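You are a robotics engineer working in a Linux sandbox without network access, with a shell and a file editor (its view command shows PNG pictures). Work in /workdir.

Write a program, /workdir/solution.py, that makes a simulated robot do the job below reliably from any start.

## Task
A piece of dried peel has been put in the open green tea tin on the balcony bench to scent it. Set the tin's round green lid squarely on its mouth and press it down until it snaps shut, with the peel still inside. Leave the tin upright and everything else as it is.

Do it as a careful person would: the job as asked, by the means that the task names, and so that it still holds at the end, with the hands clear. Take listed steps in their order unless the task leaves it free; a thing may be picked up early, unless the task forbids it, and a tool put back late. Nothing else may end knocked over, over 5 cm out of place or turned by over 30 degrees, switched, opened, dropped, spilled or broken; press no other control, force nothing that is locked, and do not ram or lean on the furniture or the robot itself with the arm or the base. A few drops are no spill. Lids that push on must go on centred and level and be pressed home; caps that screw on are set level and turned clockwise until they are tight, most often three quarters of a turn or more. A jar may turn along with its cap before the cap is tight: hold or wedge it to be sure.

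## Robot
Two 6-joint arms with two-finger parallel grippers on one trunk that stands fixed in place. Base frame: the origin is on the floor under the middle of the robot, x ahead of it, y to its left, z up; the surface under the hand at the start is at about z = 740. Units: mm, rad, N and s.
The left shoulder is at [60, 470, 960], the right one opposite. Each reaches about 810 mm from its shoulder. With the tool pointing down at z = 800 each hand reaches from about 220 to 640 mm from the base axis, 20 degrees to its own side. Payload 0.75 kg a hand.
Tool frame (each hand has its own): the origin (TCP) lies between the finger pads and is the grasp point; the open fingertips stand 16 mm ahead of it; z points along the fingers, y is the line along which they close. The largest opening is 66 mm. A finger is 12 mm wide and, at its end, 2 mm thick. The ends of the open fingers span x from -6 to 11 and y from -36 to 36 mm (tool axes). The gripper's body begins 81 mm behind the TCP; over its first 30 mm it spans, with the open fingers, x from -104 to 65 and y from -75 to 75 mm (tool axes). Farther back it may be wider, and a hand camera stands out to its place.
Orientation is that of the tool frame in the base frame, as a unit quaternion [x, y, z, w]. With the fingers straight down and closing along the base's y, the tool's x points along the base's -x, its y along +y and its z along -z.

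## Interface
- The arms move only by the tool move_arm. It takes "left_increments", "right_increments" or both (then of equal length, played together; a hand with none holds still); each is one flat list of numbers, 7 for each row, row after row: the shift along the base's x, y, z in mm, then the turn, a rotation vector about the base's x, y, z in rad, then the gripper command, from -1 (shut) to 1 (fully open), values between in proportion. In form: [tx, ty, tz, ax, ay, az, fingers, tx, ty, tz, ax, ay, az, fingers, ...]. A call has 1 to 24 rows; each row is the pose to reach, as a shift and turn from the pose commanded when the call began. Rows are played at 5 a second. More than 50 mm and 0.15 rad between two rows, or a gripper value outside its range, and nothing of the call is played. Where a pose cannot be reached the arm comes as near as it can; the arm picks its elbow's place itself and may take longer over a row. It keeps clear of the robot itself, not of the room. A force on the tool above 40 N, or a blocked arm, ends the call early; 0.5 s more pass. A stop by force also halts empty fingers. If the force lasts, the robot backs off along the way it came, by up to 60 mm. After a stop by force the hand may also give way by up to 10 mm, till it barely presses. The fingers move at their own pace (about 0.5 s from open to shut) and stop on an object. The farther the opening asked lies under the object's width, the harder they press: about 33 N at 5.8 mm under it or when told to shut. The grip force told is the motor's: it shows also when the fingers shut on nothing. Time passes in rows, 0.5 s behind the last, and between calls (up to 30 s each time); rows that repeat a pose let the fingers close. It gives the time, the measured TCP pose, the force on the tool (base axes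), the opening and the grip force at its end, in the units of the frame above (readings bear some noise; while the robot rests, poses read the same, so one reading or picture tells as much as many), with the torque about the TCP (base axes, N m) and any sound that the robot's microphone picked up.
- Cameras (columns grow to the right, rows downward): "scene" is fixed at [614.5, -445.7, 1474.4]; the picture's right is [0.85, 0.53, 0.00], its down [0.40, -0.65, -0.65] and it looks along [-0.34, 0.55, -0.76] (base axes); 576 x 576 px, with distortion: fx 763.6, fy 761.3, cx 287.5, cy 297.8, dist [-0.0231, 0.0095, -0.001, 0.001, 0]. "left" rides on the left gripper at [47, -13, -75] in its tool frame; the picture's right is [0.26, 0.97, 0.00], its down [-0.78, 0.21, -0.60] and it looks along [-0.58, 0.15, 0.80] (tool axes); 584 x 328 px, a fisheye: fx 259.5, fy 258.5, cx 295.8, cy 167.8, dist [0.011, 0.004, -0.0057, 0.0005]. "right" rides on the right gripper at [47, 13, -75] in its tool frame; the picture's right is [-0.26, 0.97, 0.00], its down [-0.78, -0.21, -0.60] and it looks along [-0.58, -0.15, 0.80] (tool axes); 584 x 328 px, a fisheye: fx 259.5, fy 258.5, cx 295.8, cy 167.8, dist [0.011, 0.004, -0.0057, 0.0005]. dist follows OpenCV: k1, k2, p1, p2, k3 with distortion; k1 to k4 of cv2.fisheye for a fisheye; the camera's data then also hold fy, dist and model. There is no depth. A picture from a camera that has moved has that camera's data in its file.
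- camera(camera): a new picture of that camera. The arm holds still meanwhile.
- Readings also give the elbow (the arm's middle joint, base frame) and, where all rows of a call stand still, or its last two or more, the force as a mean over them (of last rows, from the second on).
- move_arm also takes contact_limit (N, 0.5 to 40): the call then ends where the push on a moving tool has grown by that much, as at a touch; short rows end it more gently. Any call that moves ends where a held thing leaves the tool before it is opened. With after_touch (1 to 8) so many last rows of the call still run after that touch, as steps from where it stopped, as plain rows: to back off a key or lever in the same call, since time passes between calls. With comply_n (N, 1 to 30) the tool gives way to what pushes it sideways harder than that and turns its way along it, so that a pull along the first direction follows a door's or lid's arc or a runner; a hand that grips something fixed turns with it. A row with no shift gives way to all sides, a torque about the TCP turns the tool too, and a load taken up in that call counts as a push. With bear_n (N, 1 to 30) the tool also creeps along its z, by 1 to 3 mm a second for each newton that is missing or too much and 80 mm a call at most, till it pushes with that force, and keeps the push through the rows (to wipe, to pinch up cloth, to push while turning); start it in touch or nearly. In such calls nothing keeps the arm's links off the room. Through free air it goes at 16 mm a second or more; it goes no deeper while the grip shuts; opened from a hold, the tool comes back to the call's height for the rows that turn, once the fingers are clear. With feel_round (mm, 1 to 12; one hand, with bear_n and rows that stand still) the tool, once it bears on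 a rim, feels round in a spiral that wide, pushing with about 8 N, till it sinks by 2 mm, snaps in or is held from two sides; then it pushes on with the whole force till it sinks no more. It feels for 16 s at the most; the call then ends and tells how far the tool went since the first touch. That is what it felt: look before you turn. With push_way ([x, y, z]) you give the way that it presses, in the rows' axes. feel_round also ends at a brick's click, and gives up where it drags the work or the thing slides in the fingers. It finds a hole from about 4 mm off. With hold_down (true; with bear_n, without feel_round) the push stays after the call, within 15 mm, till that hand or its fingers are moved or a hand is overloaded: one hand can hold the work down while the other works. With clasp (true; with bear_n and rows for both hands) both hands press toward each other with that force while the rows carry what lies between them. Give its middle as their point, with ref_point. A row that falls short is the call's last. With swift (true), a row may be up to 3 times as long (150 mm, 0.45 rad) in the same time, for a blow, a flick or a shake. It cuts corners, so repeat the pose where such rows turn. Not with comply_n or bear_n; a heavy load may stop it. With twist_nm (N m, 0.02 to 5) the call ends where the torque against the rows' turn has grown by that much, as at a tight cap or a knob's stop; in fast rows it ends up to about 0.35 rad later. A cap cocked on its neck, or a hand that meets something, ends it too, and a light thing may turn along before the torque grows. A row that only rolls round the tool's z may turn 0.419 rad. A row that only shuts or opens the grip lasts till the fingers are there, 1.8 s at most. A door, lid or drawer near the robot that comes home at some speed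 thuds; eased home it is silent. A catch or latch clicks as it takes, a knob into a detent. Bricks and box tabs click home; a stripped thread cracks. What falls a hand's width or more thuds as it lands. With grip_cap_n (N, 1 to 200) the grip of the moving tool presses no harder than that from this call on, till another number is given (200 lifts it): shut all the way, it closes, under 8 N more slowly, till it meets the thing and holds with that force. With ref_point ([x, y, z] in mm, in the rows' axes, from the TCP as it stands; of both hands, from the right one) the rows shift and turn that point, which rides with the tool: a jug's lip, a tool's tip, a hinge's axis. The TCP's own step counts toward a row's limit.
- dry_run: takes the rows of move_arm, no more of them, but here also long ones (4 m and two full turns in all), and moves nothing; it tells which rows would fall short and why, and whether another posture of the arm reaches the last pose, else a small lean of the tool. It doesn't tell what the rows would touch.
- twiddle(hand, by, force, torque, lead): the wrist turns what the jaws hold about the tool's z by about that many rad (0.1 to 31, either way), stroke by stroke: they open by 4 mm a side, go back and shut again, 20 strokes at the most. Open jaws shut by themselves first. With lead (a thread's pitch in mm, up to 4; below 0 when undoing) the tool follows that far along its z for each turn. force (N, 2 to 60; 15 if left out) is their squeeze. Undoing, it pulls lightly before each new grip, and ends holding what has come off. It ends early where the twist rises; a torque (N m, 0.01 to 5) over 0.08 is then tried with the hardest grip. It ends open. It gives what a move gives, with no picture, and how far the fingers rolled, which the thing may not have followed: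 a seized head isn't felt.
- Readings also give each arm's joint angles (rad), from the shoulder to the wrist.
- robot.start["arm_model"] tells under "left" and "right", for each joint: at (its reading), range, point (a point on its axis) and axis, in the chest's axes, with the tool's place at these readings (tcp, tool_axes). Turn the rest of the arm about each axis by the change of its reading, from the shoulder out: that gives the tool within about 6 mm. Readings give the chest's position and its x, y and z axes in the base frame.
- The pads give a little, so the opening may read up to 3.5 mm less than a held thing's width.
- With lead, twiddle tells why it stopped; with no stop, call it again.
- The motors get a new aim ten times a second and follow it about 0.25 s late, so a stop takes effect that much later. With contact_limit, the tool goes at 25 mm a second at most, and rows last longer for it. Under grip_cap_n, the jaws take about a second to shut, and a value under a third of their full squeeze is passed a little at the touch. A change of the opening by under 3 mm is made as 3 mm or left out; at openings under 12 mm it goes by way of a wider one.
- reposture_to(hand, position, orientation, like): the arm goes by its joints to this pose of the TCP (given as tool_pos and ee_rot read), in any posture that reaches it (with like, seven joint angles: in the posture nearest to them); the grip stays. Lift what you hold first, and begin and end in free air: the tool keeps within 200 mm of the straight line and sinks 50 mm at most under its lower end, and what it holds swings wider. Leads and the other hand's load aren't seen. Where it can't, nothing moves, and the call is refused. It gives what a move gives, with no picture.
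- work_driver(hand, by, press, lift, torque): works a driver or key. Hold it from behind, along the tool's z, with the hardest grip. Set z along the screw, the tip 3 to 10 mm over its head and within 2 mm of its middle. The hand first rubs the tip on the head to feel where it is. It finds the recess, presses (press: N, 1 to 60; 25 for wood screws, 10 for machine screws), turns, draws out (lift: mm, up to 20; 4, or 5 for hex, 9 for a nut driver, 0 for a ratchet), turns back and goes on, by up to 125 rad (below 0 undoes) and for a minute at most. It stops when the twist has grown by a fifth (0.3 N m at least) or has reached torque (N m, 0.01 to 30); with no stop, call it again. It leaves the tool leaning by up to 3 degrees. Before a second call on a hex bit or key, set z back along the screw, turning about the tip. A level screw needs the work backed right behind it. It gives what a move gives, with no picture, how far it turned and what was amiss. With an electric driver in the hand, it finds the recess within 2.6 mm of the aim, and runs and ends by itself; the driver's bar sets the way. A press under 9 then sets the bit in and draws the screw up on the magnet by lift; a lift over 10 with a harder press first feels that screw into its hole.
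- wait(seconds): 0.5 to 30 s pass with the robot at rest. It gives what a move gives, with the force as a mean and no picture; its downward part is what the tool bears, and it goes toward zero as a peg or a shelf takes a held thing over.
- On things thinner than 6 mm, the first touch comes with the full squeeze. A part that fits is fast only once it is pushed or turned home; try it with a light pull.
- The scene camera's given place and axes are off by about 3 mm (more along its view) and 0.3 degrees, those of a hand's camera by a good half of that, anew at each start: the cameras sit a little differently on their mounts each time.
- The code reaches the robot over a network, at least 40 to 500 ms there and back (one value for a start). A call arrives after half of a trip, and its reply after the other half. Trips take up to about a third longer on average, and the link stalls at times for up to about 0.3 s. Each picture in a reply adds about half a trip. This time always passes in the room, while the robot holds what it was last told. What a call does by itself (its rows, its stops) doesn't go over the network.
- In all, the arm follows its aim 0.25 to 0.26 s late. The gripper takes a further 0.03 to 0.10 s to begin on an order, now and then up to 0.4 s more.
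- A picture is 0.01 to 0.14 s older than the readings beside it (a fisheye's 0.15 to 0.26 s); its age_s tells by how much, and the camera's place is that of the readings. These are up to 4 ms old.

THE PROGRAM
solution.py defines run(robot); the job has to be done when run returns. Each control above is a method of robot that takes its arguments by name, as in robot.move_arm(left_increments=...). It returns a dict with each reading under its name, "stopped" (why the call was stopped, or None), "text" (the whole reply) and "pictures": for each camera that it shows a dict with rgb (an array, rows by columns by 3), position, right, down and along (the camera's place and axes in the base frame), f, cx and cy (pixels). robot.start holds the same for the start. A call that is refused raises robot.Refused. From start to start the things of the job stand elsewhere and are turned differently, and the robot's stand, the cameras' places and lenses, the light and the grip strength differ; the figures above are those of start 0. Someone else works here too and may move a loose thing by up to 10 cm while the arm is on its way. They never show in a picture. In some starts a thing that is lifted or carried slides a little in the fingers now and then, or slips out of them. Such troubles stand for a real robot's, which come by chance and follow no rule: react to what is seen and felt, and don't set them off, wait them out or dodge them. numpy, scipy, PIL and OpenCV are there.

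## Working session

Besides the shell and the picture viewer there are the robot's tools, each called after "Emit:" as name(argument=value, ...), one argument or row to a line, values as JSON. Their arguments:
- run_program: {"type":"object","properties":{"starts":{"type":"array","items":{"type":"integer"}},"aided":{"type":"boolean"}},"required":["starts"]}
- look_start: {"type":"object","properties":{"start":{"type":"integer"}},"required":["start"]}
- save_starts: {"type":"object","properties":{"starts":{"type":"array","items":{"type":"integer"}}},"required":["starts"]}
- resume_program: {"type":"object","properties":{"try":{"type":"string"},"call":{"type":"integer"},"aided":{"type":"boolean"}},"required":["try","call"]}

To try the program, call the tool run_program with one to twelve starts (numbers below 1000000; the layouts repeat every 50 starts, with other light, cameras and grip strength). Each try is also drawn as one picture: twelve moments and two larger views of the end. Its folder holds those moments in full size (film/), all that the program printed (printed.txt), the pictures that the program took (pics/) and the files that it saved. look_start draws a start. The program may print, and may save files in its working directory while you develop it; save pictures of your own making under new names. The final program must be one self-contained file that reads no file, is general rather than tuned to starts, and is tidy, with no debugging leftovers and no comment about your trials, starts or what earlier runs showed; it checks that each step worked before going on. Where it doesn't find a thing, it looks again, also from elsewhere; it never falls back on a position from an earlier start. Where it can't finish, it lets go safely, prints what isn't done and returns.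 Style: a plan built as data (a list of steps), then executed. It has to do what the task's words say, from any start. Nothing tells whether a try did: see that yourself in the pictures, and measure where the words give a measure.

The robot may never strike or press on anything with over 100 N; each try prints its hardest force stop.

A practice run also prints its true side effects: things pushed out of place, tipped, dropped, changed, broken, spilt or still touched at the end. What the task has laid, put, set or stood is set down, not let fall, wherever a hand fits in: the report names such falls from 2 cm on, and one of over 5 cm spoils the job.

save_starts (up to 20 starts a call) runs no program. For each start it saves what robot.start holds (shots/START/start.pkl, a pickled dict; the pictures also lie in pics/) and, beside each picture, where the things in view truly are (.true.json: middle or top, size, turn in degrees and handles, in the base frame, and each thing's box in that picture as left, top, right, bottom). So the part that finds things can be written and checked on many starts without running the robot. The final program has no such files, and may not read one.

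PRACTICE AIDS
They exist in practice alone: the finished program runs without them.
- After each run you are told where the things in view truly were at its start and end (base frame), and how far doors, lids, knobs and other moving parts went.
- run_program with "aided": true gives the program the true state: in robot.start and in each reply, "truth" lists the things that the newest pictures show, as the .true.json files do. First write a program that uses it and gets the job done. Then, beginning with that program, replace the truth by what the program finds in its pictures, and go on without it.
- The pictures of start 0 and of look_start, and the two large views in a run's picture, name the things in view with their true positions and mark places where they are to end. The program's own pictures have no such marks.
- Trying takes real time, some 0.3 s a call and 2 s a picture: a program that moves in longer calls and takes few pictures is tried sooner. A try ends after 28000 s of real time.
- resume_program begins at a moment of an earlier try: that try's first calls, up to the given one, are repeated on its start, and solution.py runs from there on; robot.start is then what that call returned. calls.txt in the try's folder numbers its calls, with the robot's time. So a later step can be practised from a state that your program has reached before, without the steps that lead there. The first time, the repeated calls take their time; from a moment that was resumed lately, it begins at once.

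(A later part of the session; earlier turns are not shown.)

Emit:
run_program(
  starts=[40,42,43,44,41,45,47,48,49,10046],
)

```text
start 40: the program ran to its end; ended at 137 s after 82 calls; force stops 0; side effects: none; picture: runs/024_start40/film.png
truly, at the start (base frame, mm): green tea tin middle [452.0, -70.0, 803.0], turned 90.0 degrees; lid middle [460.0, 80.0, 777.0], turned 90.0 degrees; clothes peg middle [501.0, -324.0, 749.0], turned 89.0 degrees; clothes peg middle [526.0, -310.0, 749.0], turned 89.0 degrees; clothes peg middle [272.0, -350.0, 745.0], turned 120.0 degrees; clothes peg middle [551.0, -315.0, 749.0], turned 90.0 degrees; laundry soap middle [460.0, 80.0, 756.0], turned 90.0 degrees; clothes peg middle [577.0, -317.0, 749.0], turned 91.0 degrees; clothes peg middle [602.0, -311.0, 749.0], turned 90.0 degrees; iron heat dial middle [380.0, 395.0, 819.0], turned to 0.0 degrees (shut 0.0, open 270.0); peg basket middle [572.0, -380.0, 765.0], turned 90.0 degrees; clothes peg middle [577.0, -389.0, 749.0], turned 88.0 degrees; clothes peg middle [603.0, -382.0, 749.0], turned 92.0 degrees; iron middle [380.0, 380.0, 816.0], turned 90.0 degrees; clothes peg middle [501.0, -460.0, 749.0], turned 91.0 degrees; clothes peg middle [526.0, -452.0, 749.0], turned 89.0 degrees
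truly, at the end (base frame, mm): green tea tin middle [452.0, -70.0, 803.0], turned 90.0 degrees; lid middle [452.0, -70.0, 866.0], turned 83.0 degrees; laundry soap middle [459.0, 80.0, 756.0], turned 89.0 degrees; iron heat dial middle [380.0, 395.0, 819.0], turned to 0.0 degrees (shut 0.0, open 270.0); clothes peg middle [501.0, -324.0, 749.0], turned 89.0 degrees; clothes peg middle [272.0, -350.0, 745.0], turned 120.0 degrees; clothes peg middle [526.0, -310.0, 749.0], turned 89.0 degrees; clothes peg middle [551.0, -315.0, 749.0], turned 90.0 degrees; iron middle [380.0, 380.0, 816.0], turned 90.0 degrees; clothes peg middle [577.0, -317.0, 749.0], turned 91.0 degrees; clothes peg middle [526.0, -381.0, 749.0], turned 91.0 degrees; clothes peg middle [602.0, -311.0, 749.0], turned 90.0 degrees; clothes peg middle [552.0, -382.0, 749.0], turned 92.0 degrees; peg basket middle [572.0, -380.0, 765.0], turned 90.0 degrees; clothes peg middle [577.0, -389.0, 749.0], turned 88.0 degrees; clothes peg middle [603.0, -382.0, 749.0], turned 92.0 degrees
truly, parts that move: iron heat dial turns from 0 (shut) to 270 (open) degrees: 0 at the start, 0 to 0 on the way, 0 at the end
The lid is snapped shut on the tin.

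start 42: the program ran to its end; ended at 162 s after 89 calls; force stops 0; side effects: none; picture: runs/024_start42/film.png
truly, at the start (base frame, mm): green tea tin middle [530.0, -98.0, 803.0], turned 90.0 degrees; clothes peg middle [350.0, -378.0, 745.0], turned 120.0 degrees; lid middle [510.0, 80.0, 777.0], turned 90.0 degrees; laundry soap middle [510.0, 80.0, 756.0], turned 90.0 degrees; clothes peg middle [604.0, -338.0, 749.0], turned 89.0 degrees; clothes peg middle [629.0, -343.0, 749.0], turned 90.0 degrees; clothes peg middle [655.0, -345.0, 749.0], turned 91.0 degrees; clothes peg middle [604.0, -409.0, 749.0], turned 91.0 degrees; clothes peg middle [680.0, -339.0, 749.0], turned 90.0 degrees; clothes peg middle [630.0, -410.0, 749.0], turned 92.0 degrees; mill water cup middle [460.0, -520.0, 783.0], turned 90.0 degrees; peg basket middle [650.0, -408.0, 765.0], turned 90.0 degrees; iron heat dial middle [430.0, 395.0, 819.0], turned to 0.0 degrees (shut 0.0, open 270.0); soaked bean cup middle [350.0, -540.0, 783.0], turned 90.0 degrees; clothes peg middle [655.0, -417.0, 749.0], turned 88.0 degrees; clothes peg middle [681.0, -410.0, 749.0], turned 92.0 degrees
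truly, at the end (base frame, mm): green tea tin middle [530.0, -98.0, 803.0], turned 90.0 degrees; lid middle [530.0, -98.0, 866.0], turned 71.0 degrees; laundry soap middle [508.0, 81.0, 756.0], turned 89.0 degrees; clothes peg middle [350.0, -378.0, 745.0], turned 120.0 degrees; clothes peg middle [604.0, -338.0, 749.0], turned 89.0 degrees; iron heat dial middle [430.0, 395.0, 819.0], turned to 0.0 degrees (shut 0.0, open 270.0); clothes peg middle [629.0, -343.0, 749.0], turned 90.0 degrees; clothes peg middle [655.0, -345.0, 749.0], turned 91.0 degrees; clothes peg middle [604.0, -409.0, 749.0], turned 91.0 degrees; iron middle [430.0, 380.0, 816.0], turned 90.0 degrees; clothes peg middle [680.0, -339.0, 749.0], turned 90.0 degrees; clothes peg middle [630.0, -410.0, 749.0], turned 92.0 degrees; peg basket middle [650.0, -408.0, 765.0], turned 90.0 degrees; mill water cup middle [460.0, -520.0, 783.0], turned 90.0 degrees; spring onion pot middle [730.0, 220.0, 919.0], turned 90.0 degrees; clothes peg middle [655.0, -417.0, 749.0], turned 88.0 degrees
truly, parts that move: iron heat dial turns from 0 (shut) to 270 (open) degrees: 0 at the start, 0 to 0 on the way, 0 at the end
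The lid is snapped shut on the tin.

start 43: the program ran to its end; ended at 109 s after 74 calls; force stops 0; side effects: none; picture: runs/024_start43/film.png
truly, at the start (base frame, mm): green tea tin middle [480.0, -177.0, 803.0], turned 90.0 degrees; lid middle [460.0, 80.0, 777.0], turned 90.0 degrees; laundry soap middle [460.0, 80.0, 756.0], turned 90.0 degrees; dried peel middle [480.0, -177.0, 749.0], turned 90.0 degrees; iron heat dial middle [380.0, 395.0, 819.0], turned to 0.0 degrees (shut 0.0, open 270.0); clothes peg middle [300.0, -457.0, 745.0], turned 120.0 degrees; mill water cup middle [410.0, -520.0, 783.0], turned 90.0 degrees; iron middle [380.0, 380.0, 816.0], turned 90.0 degrees; clothes peg middle [554.0, -417.0, 749.0], turned 89.0 degrees; soaked bean cup middle [300.0, -540.0, 783.0], turned 90.0 degrees; spring onion pot middle [680.0, 220.0, 919.0], turned 90.0 degrees; clothes peg middle [579.0, -422.0, 749.0], turned 90.0 degrees; clothes peg middle [605.0, -424.0, 749.0], turned 91.0 degrees
truly, at the end (base frame, mm): green tea tin middle [480.0, -177.0, 803.0], turned 90.0 degrees; lid middle [480.0, -177.0, 866.0], turned 73.0 degrees; laundry soap middle [460.0, 80.0, 756.0], turned 90.0 degrees; clothes peg middle [300.0, -457.0, 745.0], turned 120.0 degrees; mill water cup middle [410.0, -520.0, 783.0], turned 90.0 degrees; clothes peg middle [554.0, -417.0, 749.0], turned 89.0 degrees; clothes peg middle [579.0, -422.0, 749.0], turned 90.0 degrees; soaked bean cup middle [300.0, -540.0, 783.0], turned 90.0 degrees; clothes peg middle [605.0, -424.0, 749.0], turned 91.0 degrees; iron heat dial middle [380.0, 395.0, 819.0], turned to 0.0 degrees (shut 0.0, open 270.0); clothes peg middle [554.0, -488.0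, 749.0], turned 91.0 degrees; clothes peg middle [630.0, -418.0, 749.0], turned 90.0 degrees; clothes peg middle [579.0, -490.0, 749.0], turned 92.0 degrees; iron middle [380.0, 380.0, 816.0], turned 90.0 degrees; peg basket middle [600.0, -487.0, 765.0], turned 90.0 degrees; spring onion pot middle [680.0, 220.0, 919.0], turned 90.0 degrees
truly, parts that move: iron heat dial turns from 0 (shut) to 270 (open) degrees: 0 at the start, 0 to 0 on the way, 0 at the end
The lid is snapped shut on the tin.

start 44: the program ran to its end; ended at 149 s after 98 calls; force stops 0; side effects: none; picture: runs/024_start44/film.png
truly, at the start (base frame, mm): green tea tin middle [480.0, -159.0, 803.0], turned 90.0 degrees; lid middle [460.0, 80.0, 777.0], turned 90.0 degrees; laundry soap middle [460.0, 80.0, 756.0], turned 90.0 degrees; dried peel middle [480.0, -159.0, 749.0], turned 90.0 degrees; iron heat dial middle [380.0, 395.0, 819.0], turned to 0.0 degrees (shut 0.0, open 270.0); iron middle [380.0, 380.0, 816.0], turned 90.0 degrees; spring onion pot middle [680.0, 220.0, 919.0], turned 90.0 degrees; clothes peg middle [300.0, -439.0, 745.0], turned 120.0 degrees; clothes peg middle [554.0, -399.0, 749.0], turned 89.0 degrees; mill water cup middle [410.0, -520.0, 783.0], turned 90.0 degrees; iron cord middle [609.0, 391.0, 772.0]; clothes peg middle [579.0, -404.0, 749.0], turned 90.0 degrees; soaked bean cup middle [300.0, -540.0, 783.0], turned 90.0 degrees; clothes peg middle [605.0, -406.0, 749.0], turned 91.0 degrees; clothes peg middle [630.0, -400.0, 749.0], turned 90.0 degrees; iron plug middle [788.0, 340.0, 950.0], turned -90.0 degrees
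truly, at the end (base frame, mm): green tea tin middle [476.0, -166.0, 803.0], turned 92.0 degrees; lid middle [476.0, -166.0, 866.0], turned 55.0 degrees; laundry soap middle [457.0, 80.0, 756.0], turned 89.0 degrees; clothes peg middle [300.0, -439.0, 745.0], turned 120.0 degrees; clothes peg middle [554.0, -399.0, 749.0], turned 89.0 degrees; mill water cup middle [410.0, -520.0, 783.0], turned 90.0 degrees; clothes peg middle [579.0, -404.0, 749.0], turned 90.0 degrees; clothes peg middle [605.0, -406.0, 749.0], turned 91.0 degrees; soaked bean cup middle [300.0, -540.0, 783.0], turned 90.0 degrees; clothes peg middle [554.0, -470.0, 749.0], turned 91.0 degrees; clothes peg middle [630.0, -400.0, 749.0], turned 90.0 degrees; clothes peg middle [579.0, -472.0, 749.0], turned 92.0 degrees; iron heat dial middle [380.0, 395.0, 819.0], turned to 0.0 degrees (shut 0.0, open 270.0); peg basket middle [600.0, -469.0, 765.0], turned 90.0 degrees; clothes peg middle [605.0, -478.0, 749.0], turned 88.0 degrees; spring onion pot middle [680.0, 220.0, 919.0], turned 90.0 degrees
truly, parts that move: iron heat dial turns from 0 (shut) to 270 (open) degrees: 0 at the start, 0 to 0 on the way, 0 at the end
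The lid is snapped shut on the tin.

start 41: the program ran to its end; ended at 134 s after 85 calls; force stops 0; side effects: none; picture: runs/024_start41/film.png
truly, at the start (base frame, mm): green tea tin middle [530.0, -127.0, 803.0], turned 90.0 degrees; lid middle [510.0, 80.0, 777.0], turned 90.0 degrees; laundry soap middle [510.0, 80.0, 756.0], turned 90.0 degrees; iron heat dial middle [430.0, 395.0, 819.0], turned to 0.0 degrees (shut 0.0, open 270.0); dried peel middle [530.0, -127.0, 749.0], turned 90.0 degrees
truly, at the end (base frame, mm): green tea tin middle [532.0, -127.0, 803.0], turned 89.0 degrees; lid middle [532.0, -127.0, 866.0], turned 45.0 degrees; laundry soap middle [510.0, 80.0, 756.0], turned 90.0 degrees; clothes peg middle [350.0, -407.0, 745.0], turned 120.0 degrees; clothes peg middle [604.0, -367.0, 749.0], turned 89.0 degrees; clothes peg middle [629.0, -372.0, 749.0], turned 90.0 degrees; clothes peg middle [655.0, -374.0, 749.0], turned 91.0 degrees; clothes peg middle [604.0, -438.0, 749.0], turned 91.0 degrees; mill water cup middle [460.0, -520.0, 783.0], turned 90.0 degrees; clothes peg middle [680.0, -368.0, 749.0], turned 90.0 degrees; iron heat dial middle [430.0, 395.0, 819.0], turned to 0.0 degrees (shut 0.0, open 270.0); clothes peg middle [629.0, -440.0, 749.0], turned 92.0 degrees; peg basket middle [650.0, -437.0, 765.0], turned 90.0 degrees; soaked bean cup middle [350.0, -540.0, 783.0], turned 90.0 degrees; clothes peg middle [655.0, -446.0, 749.0], turned 88.0 degrees; iron middle [430.0, 380.0, 816.0], turned 90.0 degrees
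truly, parts that move: iron heat dial turns from 0 (shut) to 270 (open) degrees: 0 at the start, 0 to 0 on the way, 0 at the end
The lid is snapped shut on the tin.

start 45: the program ran to its end; ended at 179 s after 115 calls; force stops 0; side effects: none; picture: runs/024_start45/film.png
truly, at the start (base frame, mm): green tea tin middle [452.0, -70.0, 803.0], turned 90.0 degrees; lid middle [460.0, 80.0, 777.0], turned 90.0 degrees; laundry soap middle [460.0, 80.0, 756.0], turned 90.0 degrees; iron heat dial middle [380.0, 395.0, 819.0], turned to 0.0 degrees (shut 0.0, open 270.0); dried peel middle [452.0, -70.0, 749.0], turned 90.0 degrees; iron middle [380.0, 380.0, 816.0], turned 90.0 degrees; clothes peg middle [272.0, -350.0, 745.0], turned 120.0 degrees; clothes peg middle [526.0, -310.0, 749.0], turned 89.0 degrees; spring onion pot middle [680.0, 220.0, 919.0], turned 90.0 degrees; clothes peg middle [551.0, -315.0, 749.0], turned 90.0 degrees; clothes peg middle [577.0, -317.0, 749.0], turned 91.0 degrees; clothes peg middle [526.0, -381.0, 749.0], turned 91.0 degrees; iron cord middle [609.0, 391.0, 772.0]; clothes peg middle [602.0, -311.0, 749.0], turned 90.0 degrees
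truly, at the end (base frame, mm): green tea tin middle [451.0, -70.0, 803.0], turned 90.0 degrees; lid middle [451.0, -70.0, 866.0], turned 91.0 degrees; laundry soap middle [460.0, 80.0, 756.0], turned 90.0 degrees; clothes peg middle [501.0, -324.0, 749.0], turned 89.0 degrees; clothes peg middle [272.0, -350.0, 745.0], turned 120.0 degrees; clothes peg middle [526.0, -310.0, 749.0], turned 89.0 degrees; clothes peg middle [551.0, -315.0, 749.0], turned 90.0 degrees; iron middle [380.0, 380.0, 816.0], turned 90.0 degrees; clothes peg middle [577.0, -317.0, 749.0], turned 91.0 degrees; clothes peg middle [526.0, -381.0, 749.0], turned 91.0 degrees; clothes peg middle [602.0, -311.0, 749.0], turned 90.0 degrees; clothes peg middle [552.0, -382.0, 749.0], turned 92.0 degrees; peg basket middle [572.0, -380.0, 765.0], turned 90.0 degrees; clothes peg middle [577.0, -389.0, 749.0], turned 88.0 degrees; clothes peg middle [603.0, -382.0, 749.0], turned 92.0 degrees; clothes peg middle [501.0, -460.0, 749.0], turned 91.0 degrees
truly, parts that move: iron heat dial turns from 0 (shut) to 270 (open) degrees: 0 at the start, 0 to 0 on the way, 0 at the end
The lid is snapped shut on the tin.

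start 47: the program ran to its end; ended at 163 s after 110 calls; force stops 0; side effects: none; picture: runs/024_start47/film.png
truly, at the start (base frame, mm): green tea tin middle [530.0, -98.0, 803.0], turned 90.0 degrees; lid middle [510.0, 80.0, 777.0], turned 90.0 degrees; laundry soap middle [510.0, 80.0, 756.0], turned 90.0 degrees; clothes peg middle [350.0, -378.0, 745.0], turned 120.0 degrees; dried peel middle [530.0, -98.0, 749.0], turned 90.0 degrees; iron heat dial middle [430.0, 395.0, 819.0], turned to 0.0 degrees (shut 0.0, open 270.0); clothes peg middle [604.0, -338.0, 749.0], turned 89.0 degrees; iron middle [430.0, 380.0, 816.0], turned 90.0 degrees; clothes peg middle [629.0, -343.0, 749.0], turned 90.0 degrees; mill water cup middle [460.0, -520.0, 783.0], turned 90.0 degrees; clothes peg middle [604.0, -409.0, 749.0], turned 91.0 degrees; clothes peg middle [655.0, -345.0, 749.0], turned 91.0 degrees; soaked bean cup middle [350.0, -540.0, 783.0], turned 90.0 degrees; clothes peg middle [629.0, -411.0, 749.0], turned 92.0 degrees; clothes peg middle [680.0, -339.0, 749.0], turned 90.0 degrees; peg basket middle [650.0, -408.0, 765.0], turned 90.0 degrees
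truly, at the end (base frame, mm): green tea tin middle [529.0, -99.0, 803.0], turned 91.0 degrees; lid middle [529.0, -99.0, 866.0], turned 55.0 degrees; laundry soap middle [510.0, 80.0, 756.0], turned 90.0 degrees; clothes peg middle [350.0, -378.0, 745.0], turned 120.0 degrees; clothes peg middle [604.0, -338.0, 749.0], turned 89.0 degrees; clothes peg middle [629.0, -343.0, 749.0], turned 90.0 degrees; clothes peg middle [655.0, -345.0, 749.0], turned 91.0 degrees; clothes peg middle [604.0, -409.0, 749.0], turned 91.0 degrees; iron heat dial middle [430.0, 395.0, 819.0], turned to 0.0 degrees (shut 0.0, open 270.0); clothes peg middle [680.0, -339.0, 749.0], turned 90.0 degrees; clothes peg middle [629.0, -411.0, 749.0], turned 92.0 degrees; peg basket middle [650.0, -408.0, 765.0], turned 90.0 degrees; mill water cup middle [460.0, -520.0, 783.0], turned 90.0 degrees; clothes peg middle [655.0, -417.0, 749.0], turned 88.0 degrees; iron middle [430.0, 380.0, 816.0], turned 90.0 degrees; clothes peg middle [681.0, -411.0, 749.0], turned 92.0 degrees
truly, parts that move: iron heat dial turns from 0 (shut) to 270 (open) degrees: 0 at the start, 0 to 0 on the way, 0 at the end
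The lid is snapped shut on the tin.

start 48: the program ran to its end; ended at 171 s after 103 calls; force stops 0; side effects: none; picture: runs/024_start48/film.png
truly, at the start (base frame, mm): green tea tin middle [480.0, -177.0, 803.0], turned 90.0 degrees; lid middle [460.0, 80.0, 777.0], turned 90.0 degrees; laundry soap middle [460.0, 80.0, 756.0], turned 90.0 degrees; clothes peg middle [300.0, -457.0, 745.0], turned 120.0 degrees; iron heat dial middle [380.0, 395.0, 819.0], turned to 0.0 degrees (shut 0.0, open 270.0); mill water cup middle [410.0, -520.0, 783.0], turned 90.0 degrees; clothes peg middle [554.0, -417.0, 749.0], turned 89.0 degrees; soaked bean cup middle [300.0, -540.0, 783.0], turned 90.0 degrees; clothes peg middle [579.0, -422.0, 749.0], turned 90.0 degrees; iron middle [380.0, 380.0, 816.0], turned 90.0 degrees; clothes peg middle [605.0, -424.0, 749.0], turned 91.0 degrees
truly, at the end (base frame, mm): green tea tin middle [476.0, -179.0, 803.0], turned 92.0 degrees; lid middle [476.0, -179.0, 866.0], turned 62.0 degrees; laundry soap middle [458.0, 80.0, 756.0], turned 89.0 degrees; clothes peg middle [300.0, -457.0, 745.0], turned 120.0 degrees; clothes peg middle [554.0, -417.0, 749.0], turned 89.0 degrees; mill water cup middle [410.0, -520.0, 783.0], turned 90.0 degrees; clothes peg middle [579.0, -422.0, 749.0], turned 90.0 degrees; soaked bean cup middle [300.0, -540.0, 783.0], turned 90.0 degrees; clothes peg middle [605.0, -424.0, 749.0], turned 91.0 degrees; clothes peg middle [554.0, -488.0, 749.0], turned 91.0 degrees; clothes peg middle [630.0, -418.0, 749.0], turned 90.0 degrees; clothes peg middle [579.0, -490.0, 749.0], turned 92.0 degrees; peg basket middle [600.0, -487.0, 765.0], turned 90.0 degrees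; clothes peg middle [605.0, -496.0, 749.0], turned 88.0 degrees; iron heat dial middle [380.0, 395.0, 819.0], turned to 0.0 degrees (shut 0.0, open 270.0); spring onion pot middle [680.0, 220.0, 919.0], turned 90.0 degrees
truly, parts that move: iron heat dial turns from 0 (shut) to 270 (open) degrees: 0 at the start, 0 to 0 on the way, 0 at the end
The lid is snapped shut on the tin.

start 49: the program ran to its end; ended at 155 s after 100 calls; force stops 0; side effects: none; picture: runs/024_start49/film.png
truly, at the start (base frame, mm): green tea tin middle [480.0, -159.0, 803.0], turned 90.0 degrees; lid middle [460.0, 80.0, 777.0], turned 90.0 degrees; laundry soap middle [460.0, 80.0, 756.0], turned 90.0 degrees; dried peel middle [480.0, -159.0, 749.0], turned 90.0 degrees; iron heat dial middle [380.0, 395.0, 819.0], turned to 0.0 degrees (shut 0.0, open 270.0); clothes peg middle [300.0, -439.0, 745.0], turned 120.0 degrees; iron middle [380.0, 380.0, 816.0], turned 90.0 degrees
truly, at the end (base frame, mm): green tea tin middle [479.0, -160.0, 803.0], turned 91.0 degrees; lid middle [479.0, -160.0, 866.0], turned 70.0 degrees; laundry soap middle [457.0, 80.0, 756.0], turned 89.0 degrees; clothes peg middle [300.0, -439.0, 745.0], turned 120.0 degrees; clothes peg middle [554.0, -399.0, 749.0], turned 89.0 degrees; mill water cup middle [410.0, -520.0, 783.0], turned 90.0 degrees; clothes peg middle [579.0, -404.0, 749.0], turned 90.0 degrees; clothes peg middle [605.0, -406.0, 749.0], turned 91.0 degrees; soaked bean cup middle [300.0, -540.0, 783.0], turned 90.0 degrees; clothes peg middle [554.0, -470.0, 749.0], turned 91.0 degrees; clothes peg middle [630.0, -400.0, 749.0], turned 90.0 degrees; clothes peg middle [579.0, -472.0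, 749.0], turned 92.0 degrees; iron heat dial middle [380.0, 395.0, 819.0], turned to 0.0 degrees (shut 0.0, open 270.0); peg basket middle [600.0, -469.0, 765.0], turned 90.0 degrees; spring onion pot middle [680.0, 220.0, 919.0], turned 90.0 degrees; clothes peg middle [605.0, -478.0, 749.0], turned 88.0 degrees
truly, parts that move: iron heat dial turns from 0 (shut) to 270 (open) degrees: 0 at the start, 0 to 0 on the way, 0 at the end
The lid is snapped shut on the tin.

start 10046: the program ran to its end; ended at 115 s after 79 calls; force stops 0; side effects: none; picture: runs/024_start10046/film.png
truly, at the start (base frame, mm): green tea tin middle [530.0, -127.0, 803.0], turned 90.0 degrees; rice bowl middle [330.0, -670.0, 768.0], turned -90.0 degrees; lid middle [510.0, 80.0, 777.0], turned 90.0 degrees; soaked bean cup middle [350.0, -540.0, 783.0], turned 90.0 degrees; stone bean mill runner stone middle [550.0, -1007.0, 941.0], turned to 0.0 degrees (shut 0.0, open 360.0); laundry soap middle [510.0, 80.0, 756.0], turned 90.0 degrees; mill water cup middle [460.0, -520.0, 783.0], turned 90.0 degrees; stone bean mill middle [522.0, -1015.0, 906.0], turned -90.0 degrees
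truly, at the end (base frame, mm): green tea tin middle [529.0, -127.0, 803.0], turned 90.0 degrees; lid middle [529.0, -127.0, 866.0], turned 47.0 degrees; laundry soap middle [510.0, 80.0, 756.0], turned 90.0 degrees; clothes peg middle [350.0, -407.0, 745.0], turned 120.0 degrees; clothes peg middle [579.0, -381.0, 749.0], turned 89.0 degrees; clothes peg middle [604.0, -367.0, 749.0], turned 89.0 degrees; clothes peg middle [629.0, -372.0, 749.0], turned 90.0 degrees; clothes peg middle [655.0, -374.0, 749.0], turned 91.0 degrees; clothes peg middle [578.0, -449.0, 749.0], turned 90.0 degrees; mill water cup middle [460.0, -520.0, 783.0], turned 90.0 degrees; clothes peg middle [604.0, -438.0, 749.0], turned 91.0 degrees; iron heat dial middle [430.0, 395.0, 819.0], turned to 0.0 degrees (shut 0.0, open 270.0); clothes peg middle [680.0, -368.0, 749.0], turned 90.0 degrees; clothes peg middle [629.0, -440.0, 749.0], turned 92.0 degrees; peg basket middle [650.0, -437.0, 765.0], turned 90.0 degrees; soaked bean cup middle [350.0, -540.0, 783.0], turned 90.0 degrees
truly, parts that move: stone bean mill runner stone turns from 0 (shut) to 360 (open) degrees: 0 at the start, 0 to 0 on the way, 0 at the end; iron heat dial turns from 0 (shut) to 270 (open) degrees: 0 at the start, 0 to 0 on the way, 0 at the end
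The lid is snapped shut on the tin.
```

View /workdir/runs/024_start44/film.png

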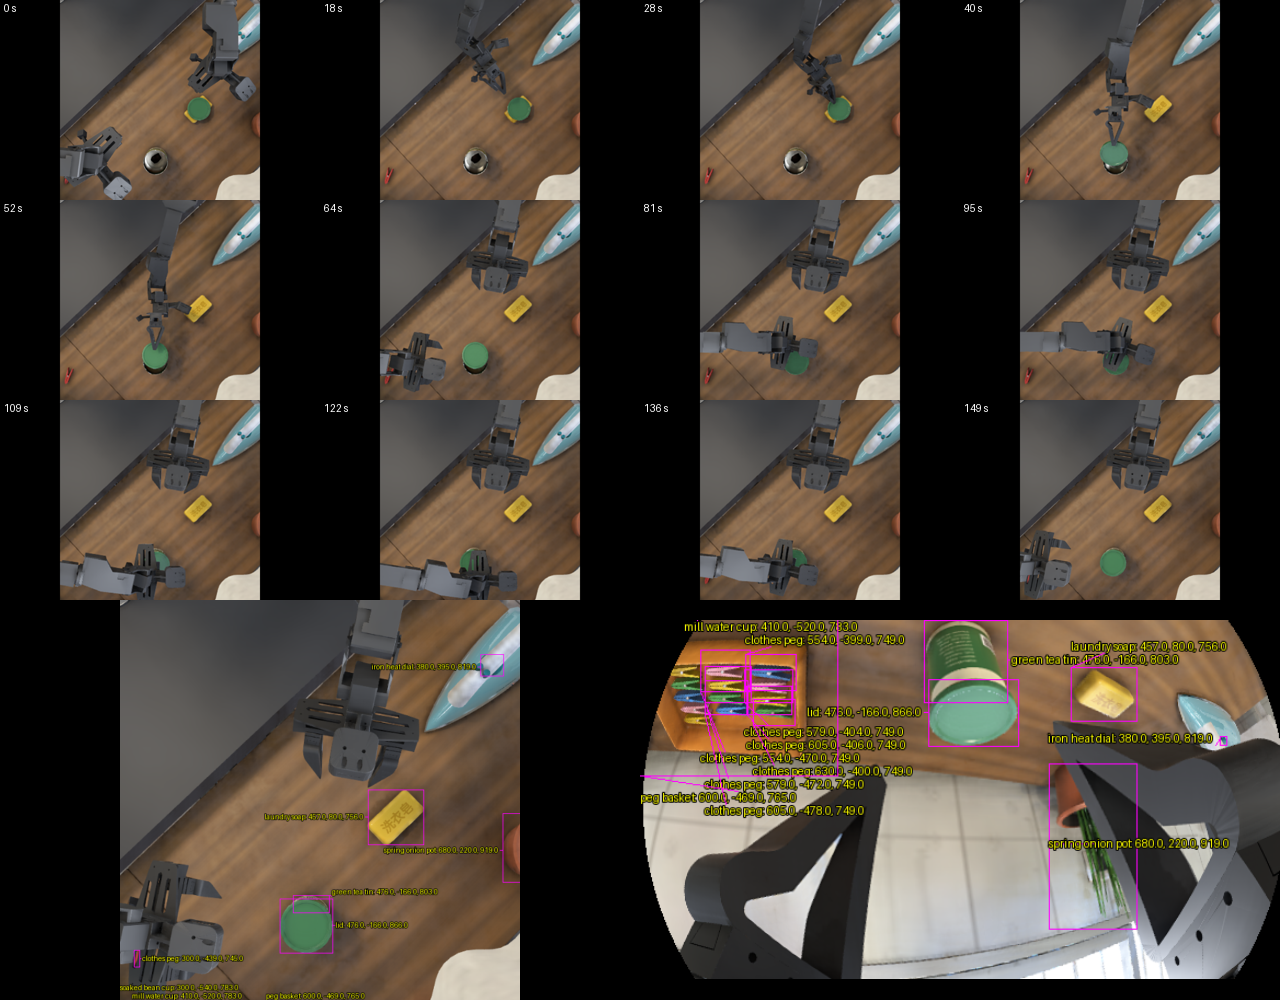

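View /workdir/runs/024_start42/film.png

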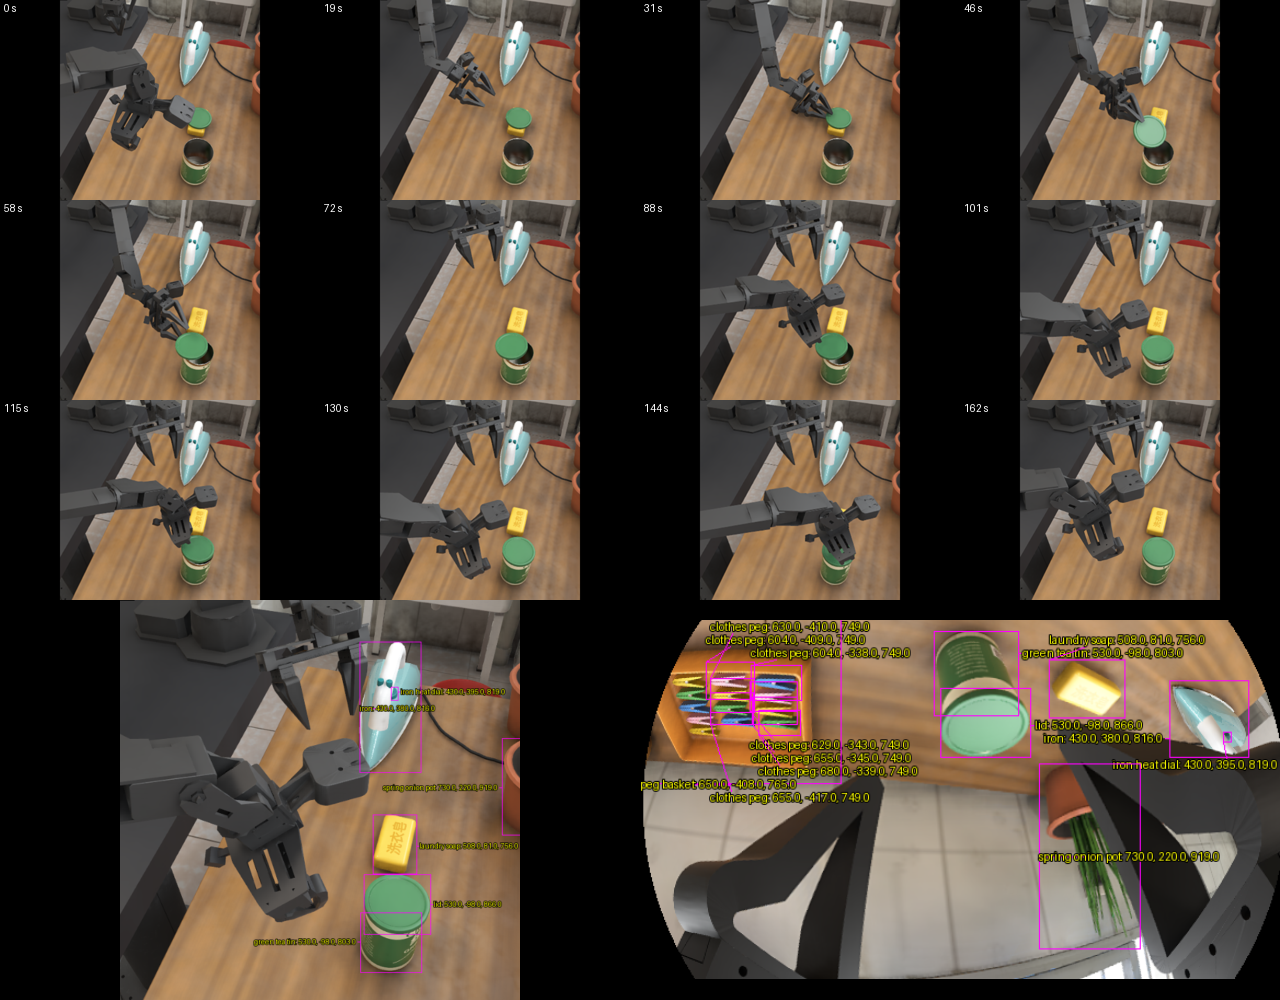

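```bash
cd /workdir && for d in runs/024_*; do echo "== $d: $(cat $d/printed.txt | tr '\n' ' ')"; grep -i -o -E "snap[a-z ]*|thud[a-z ]*|click[a-z ]*" $d/calls.txt | sort | uniq -c; done; ls runs/024_start44; head -5 runs/024_start44/calls.txt; cp solution.py solution_v024.py
```

```text
== runs/024_start10046: The lid is snapped shut on the tin. 
== runs/024_start40: The lid is snapped shut on the tin. 
== runs/024_start41: The lid is snapped shut on the tin. 
== runs/024_start42: The lid is snapped shut on the tin. 
== runs/024_start43: The lid is snapped shut on the tin. 
== runs/024_start44: The lid is snapped shut on the tin. 
== runs/024_start45: The lid is snapped shut on the tin. 
== runs/024_start47: The lid is snapped shut on the tin. 
== runs/024_start48: The lid is snapped shut on the tin. 
== runs/024_start49: The lid is snapped shut on the tin. 
calls.txt
film
film.png
pics
printed.txt
solution.py
1 1.2 s reposture_to
2 2.4 s reposture_to
3 2.5 s camera
4 2.9 s camera
5 11.8 s reposture_to
```

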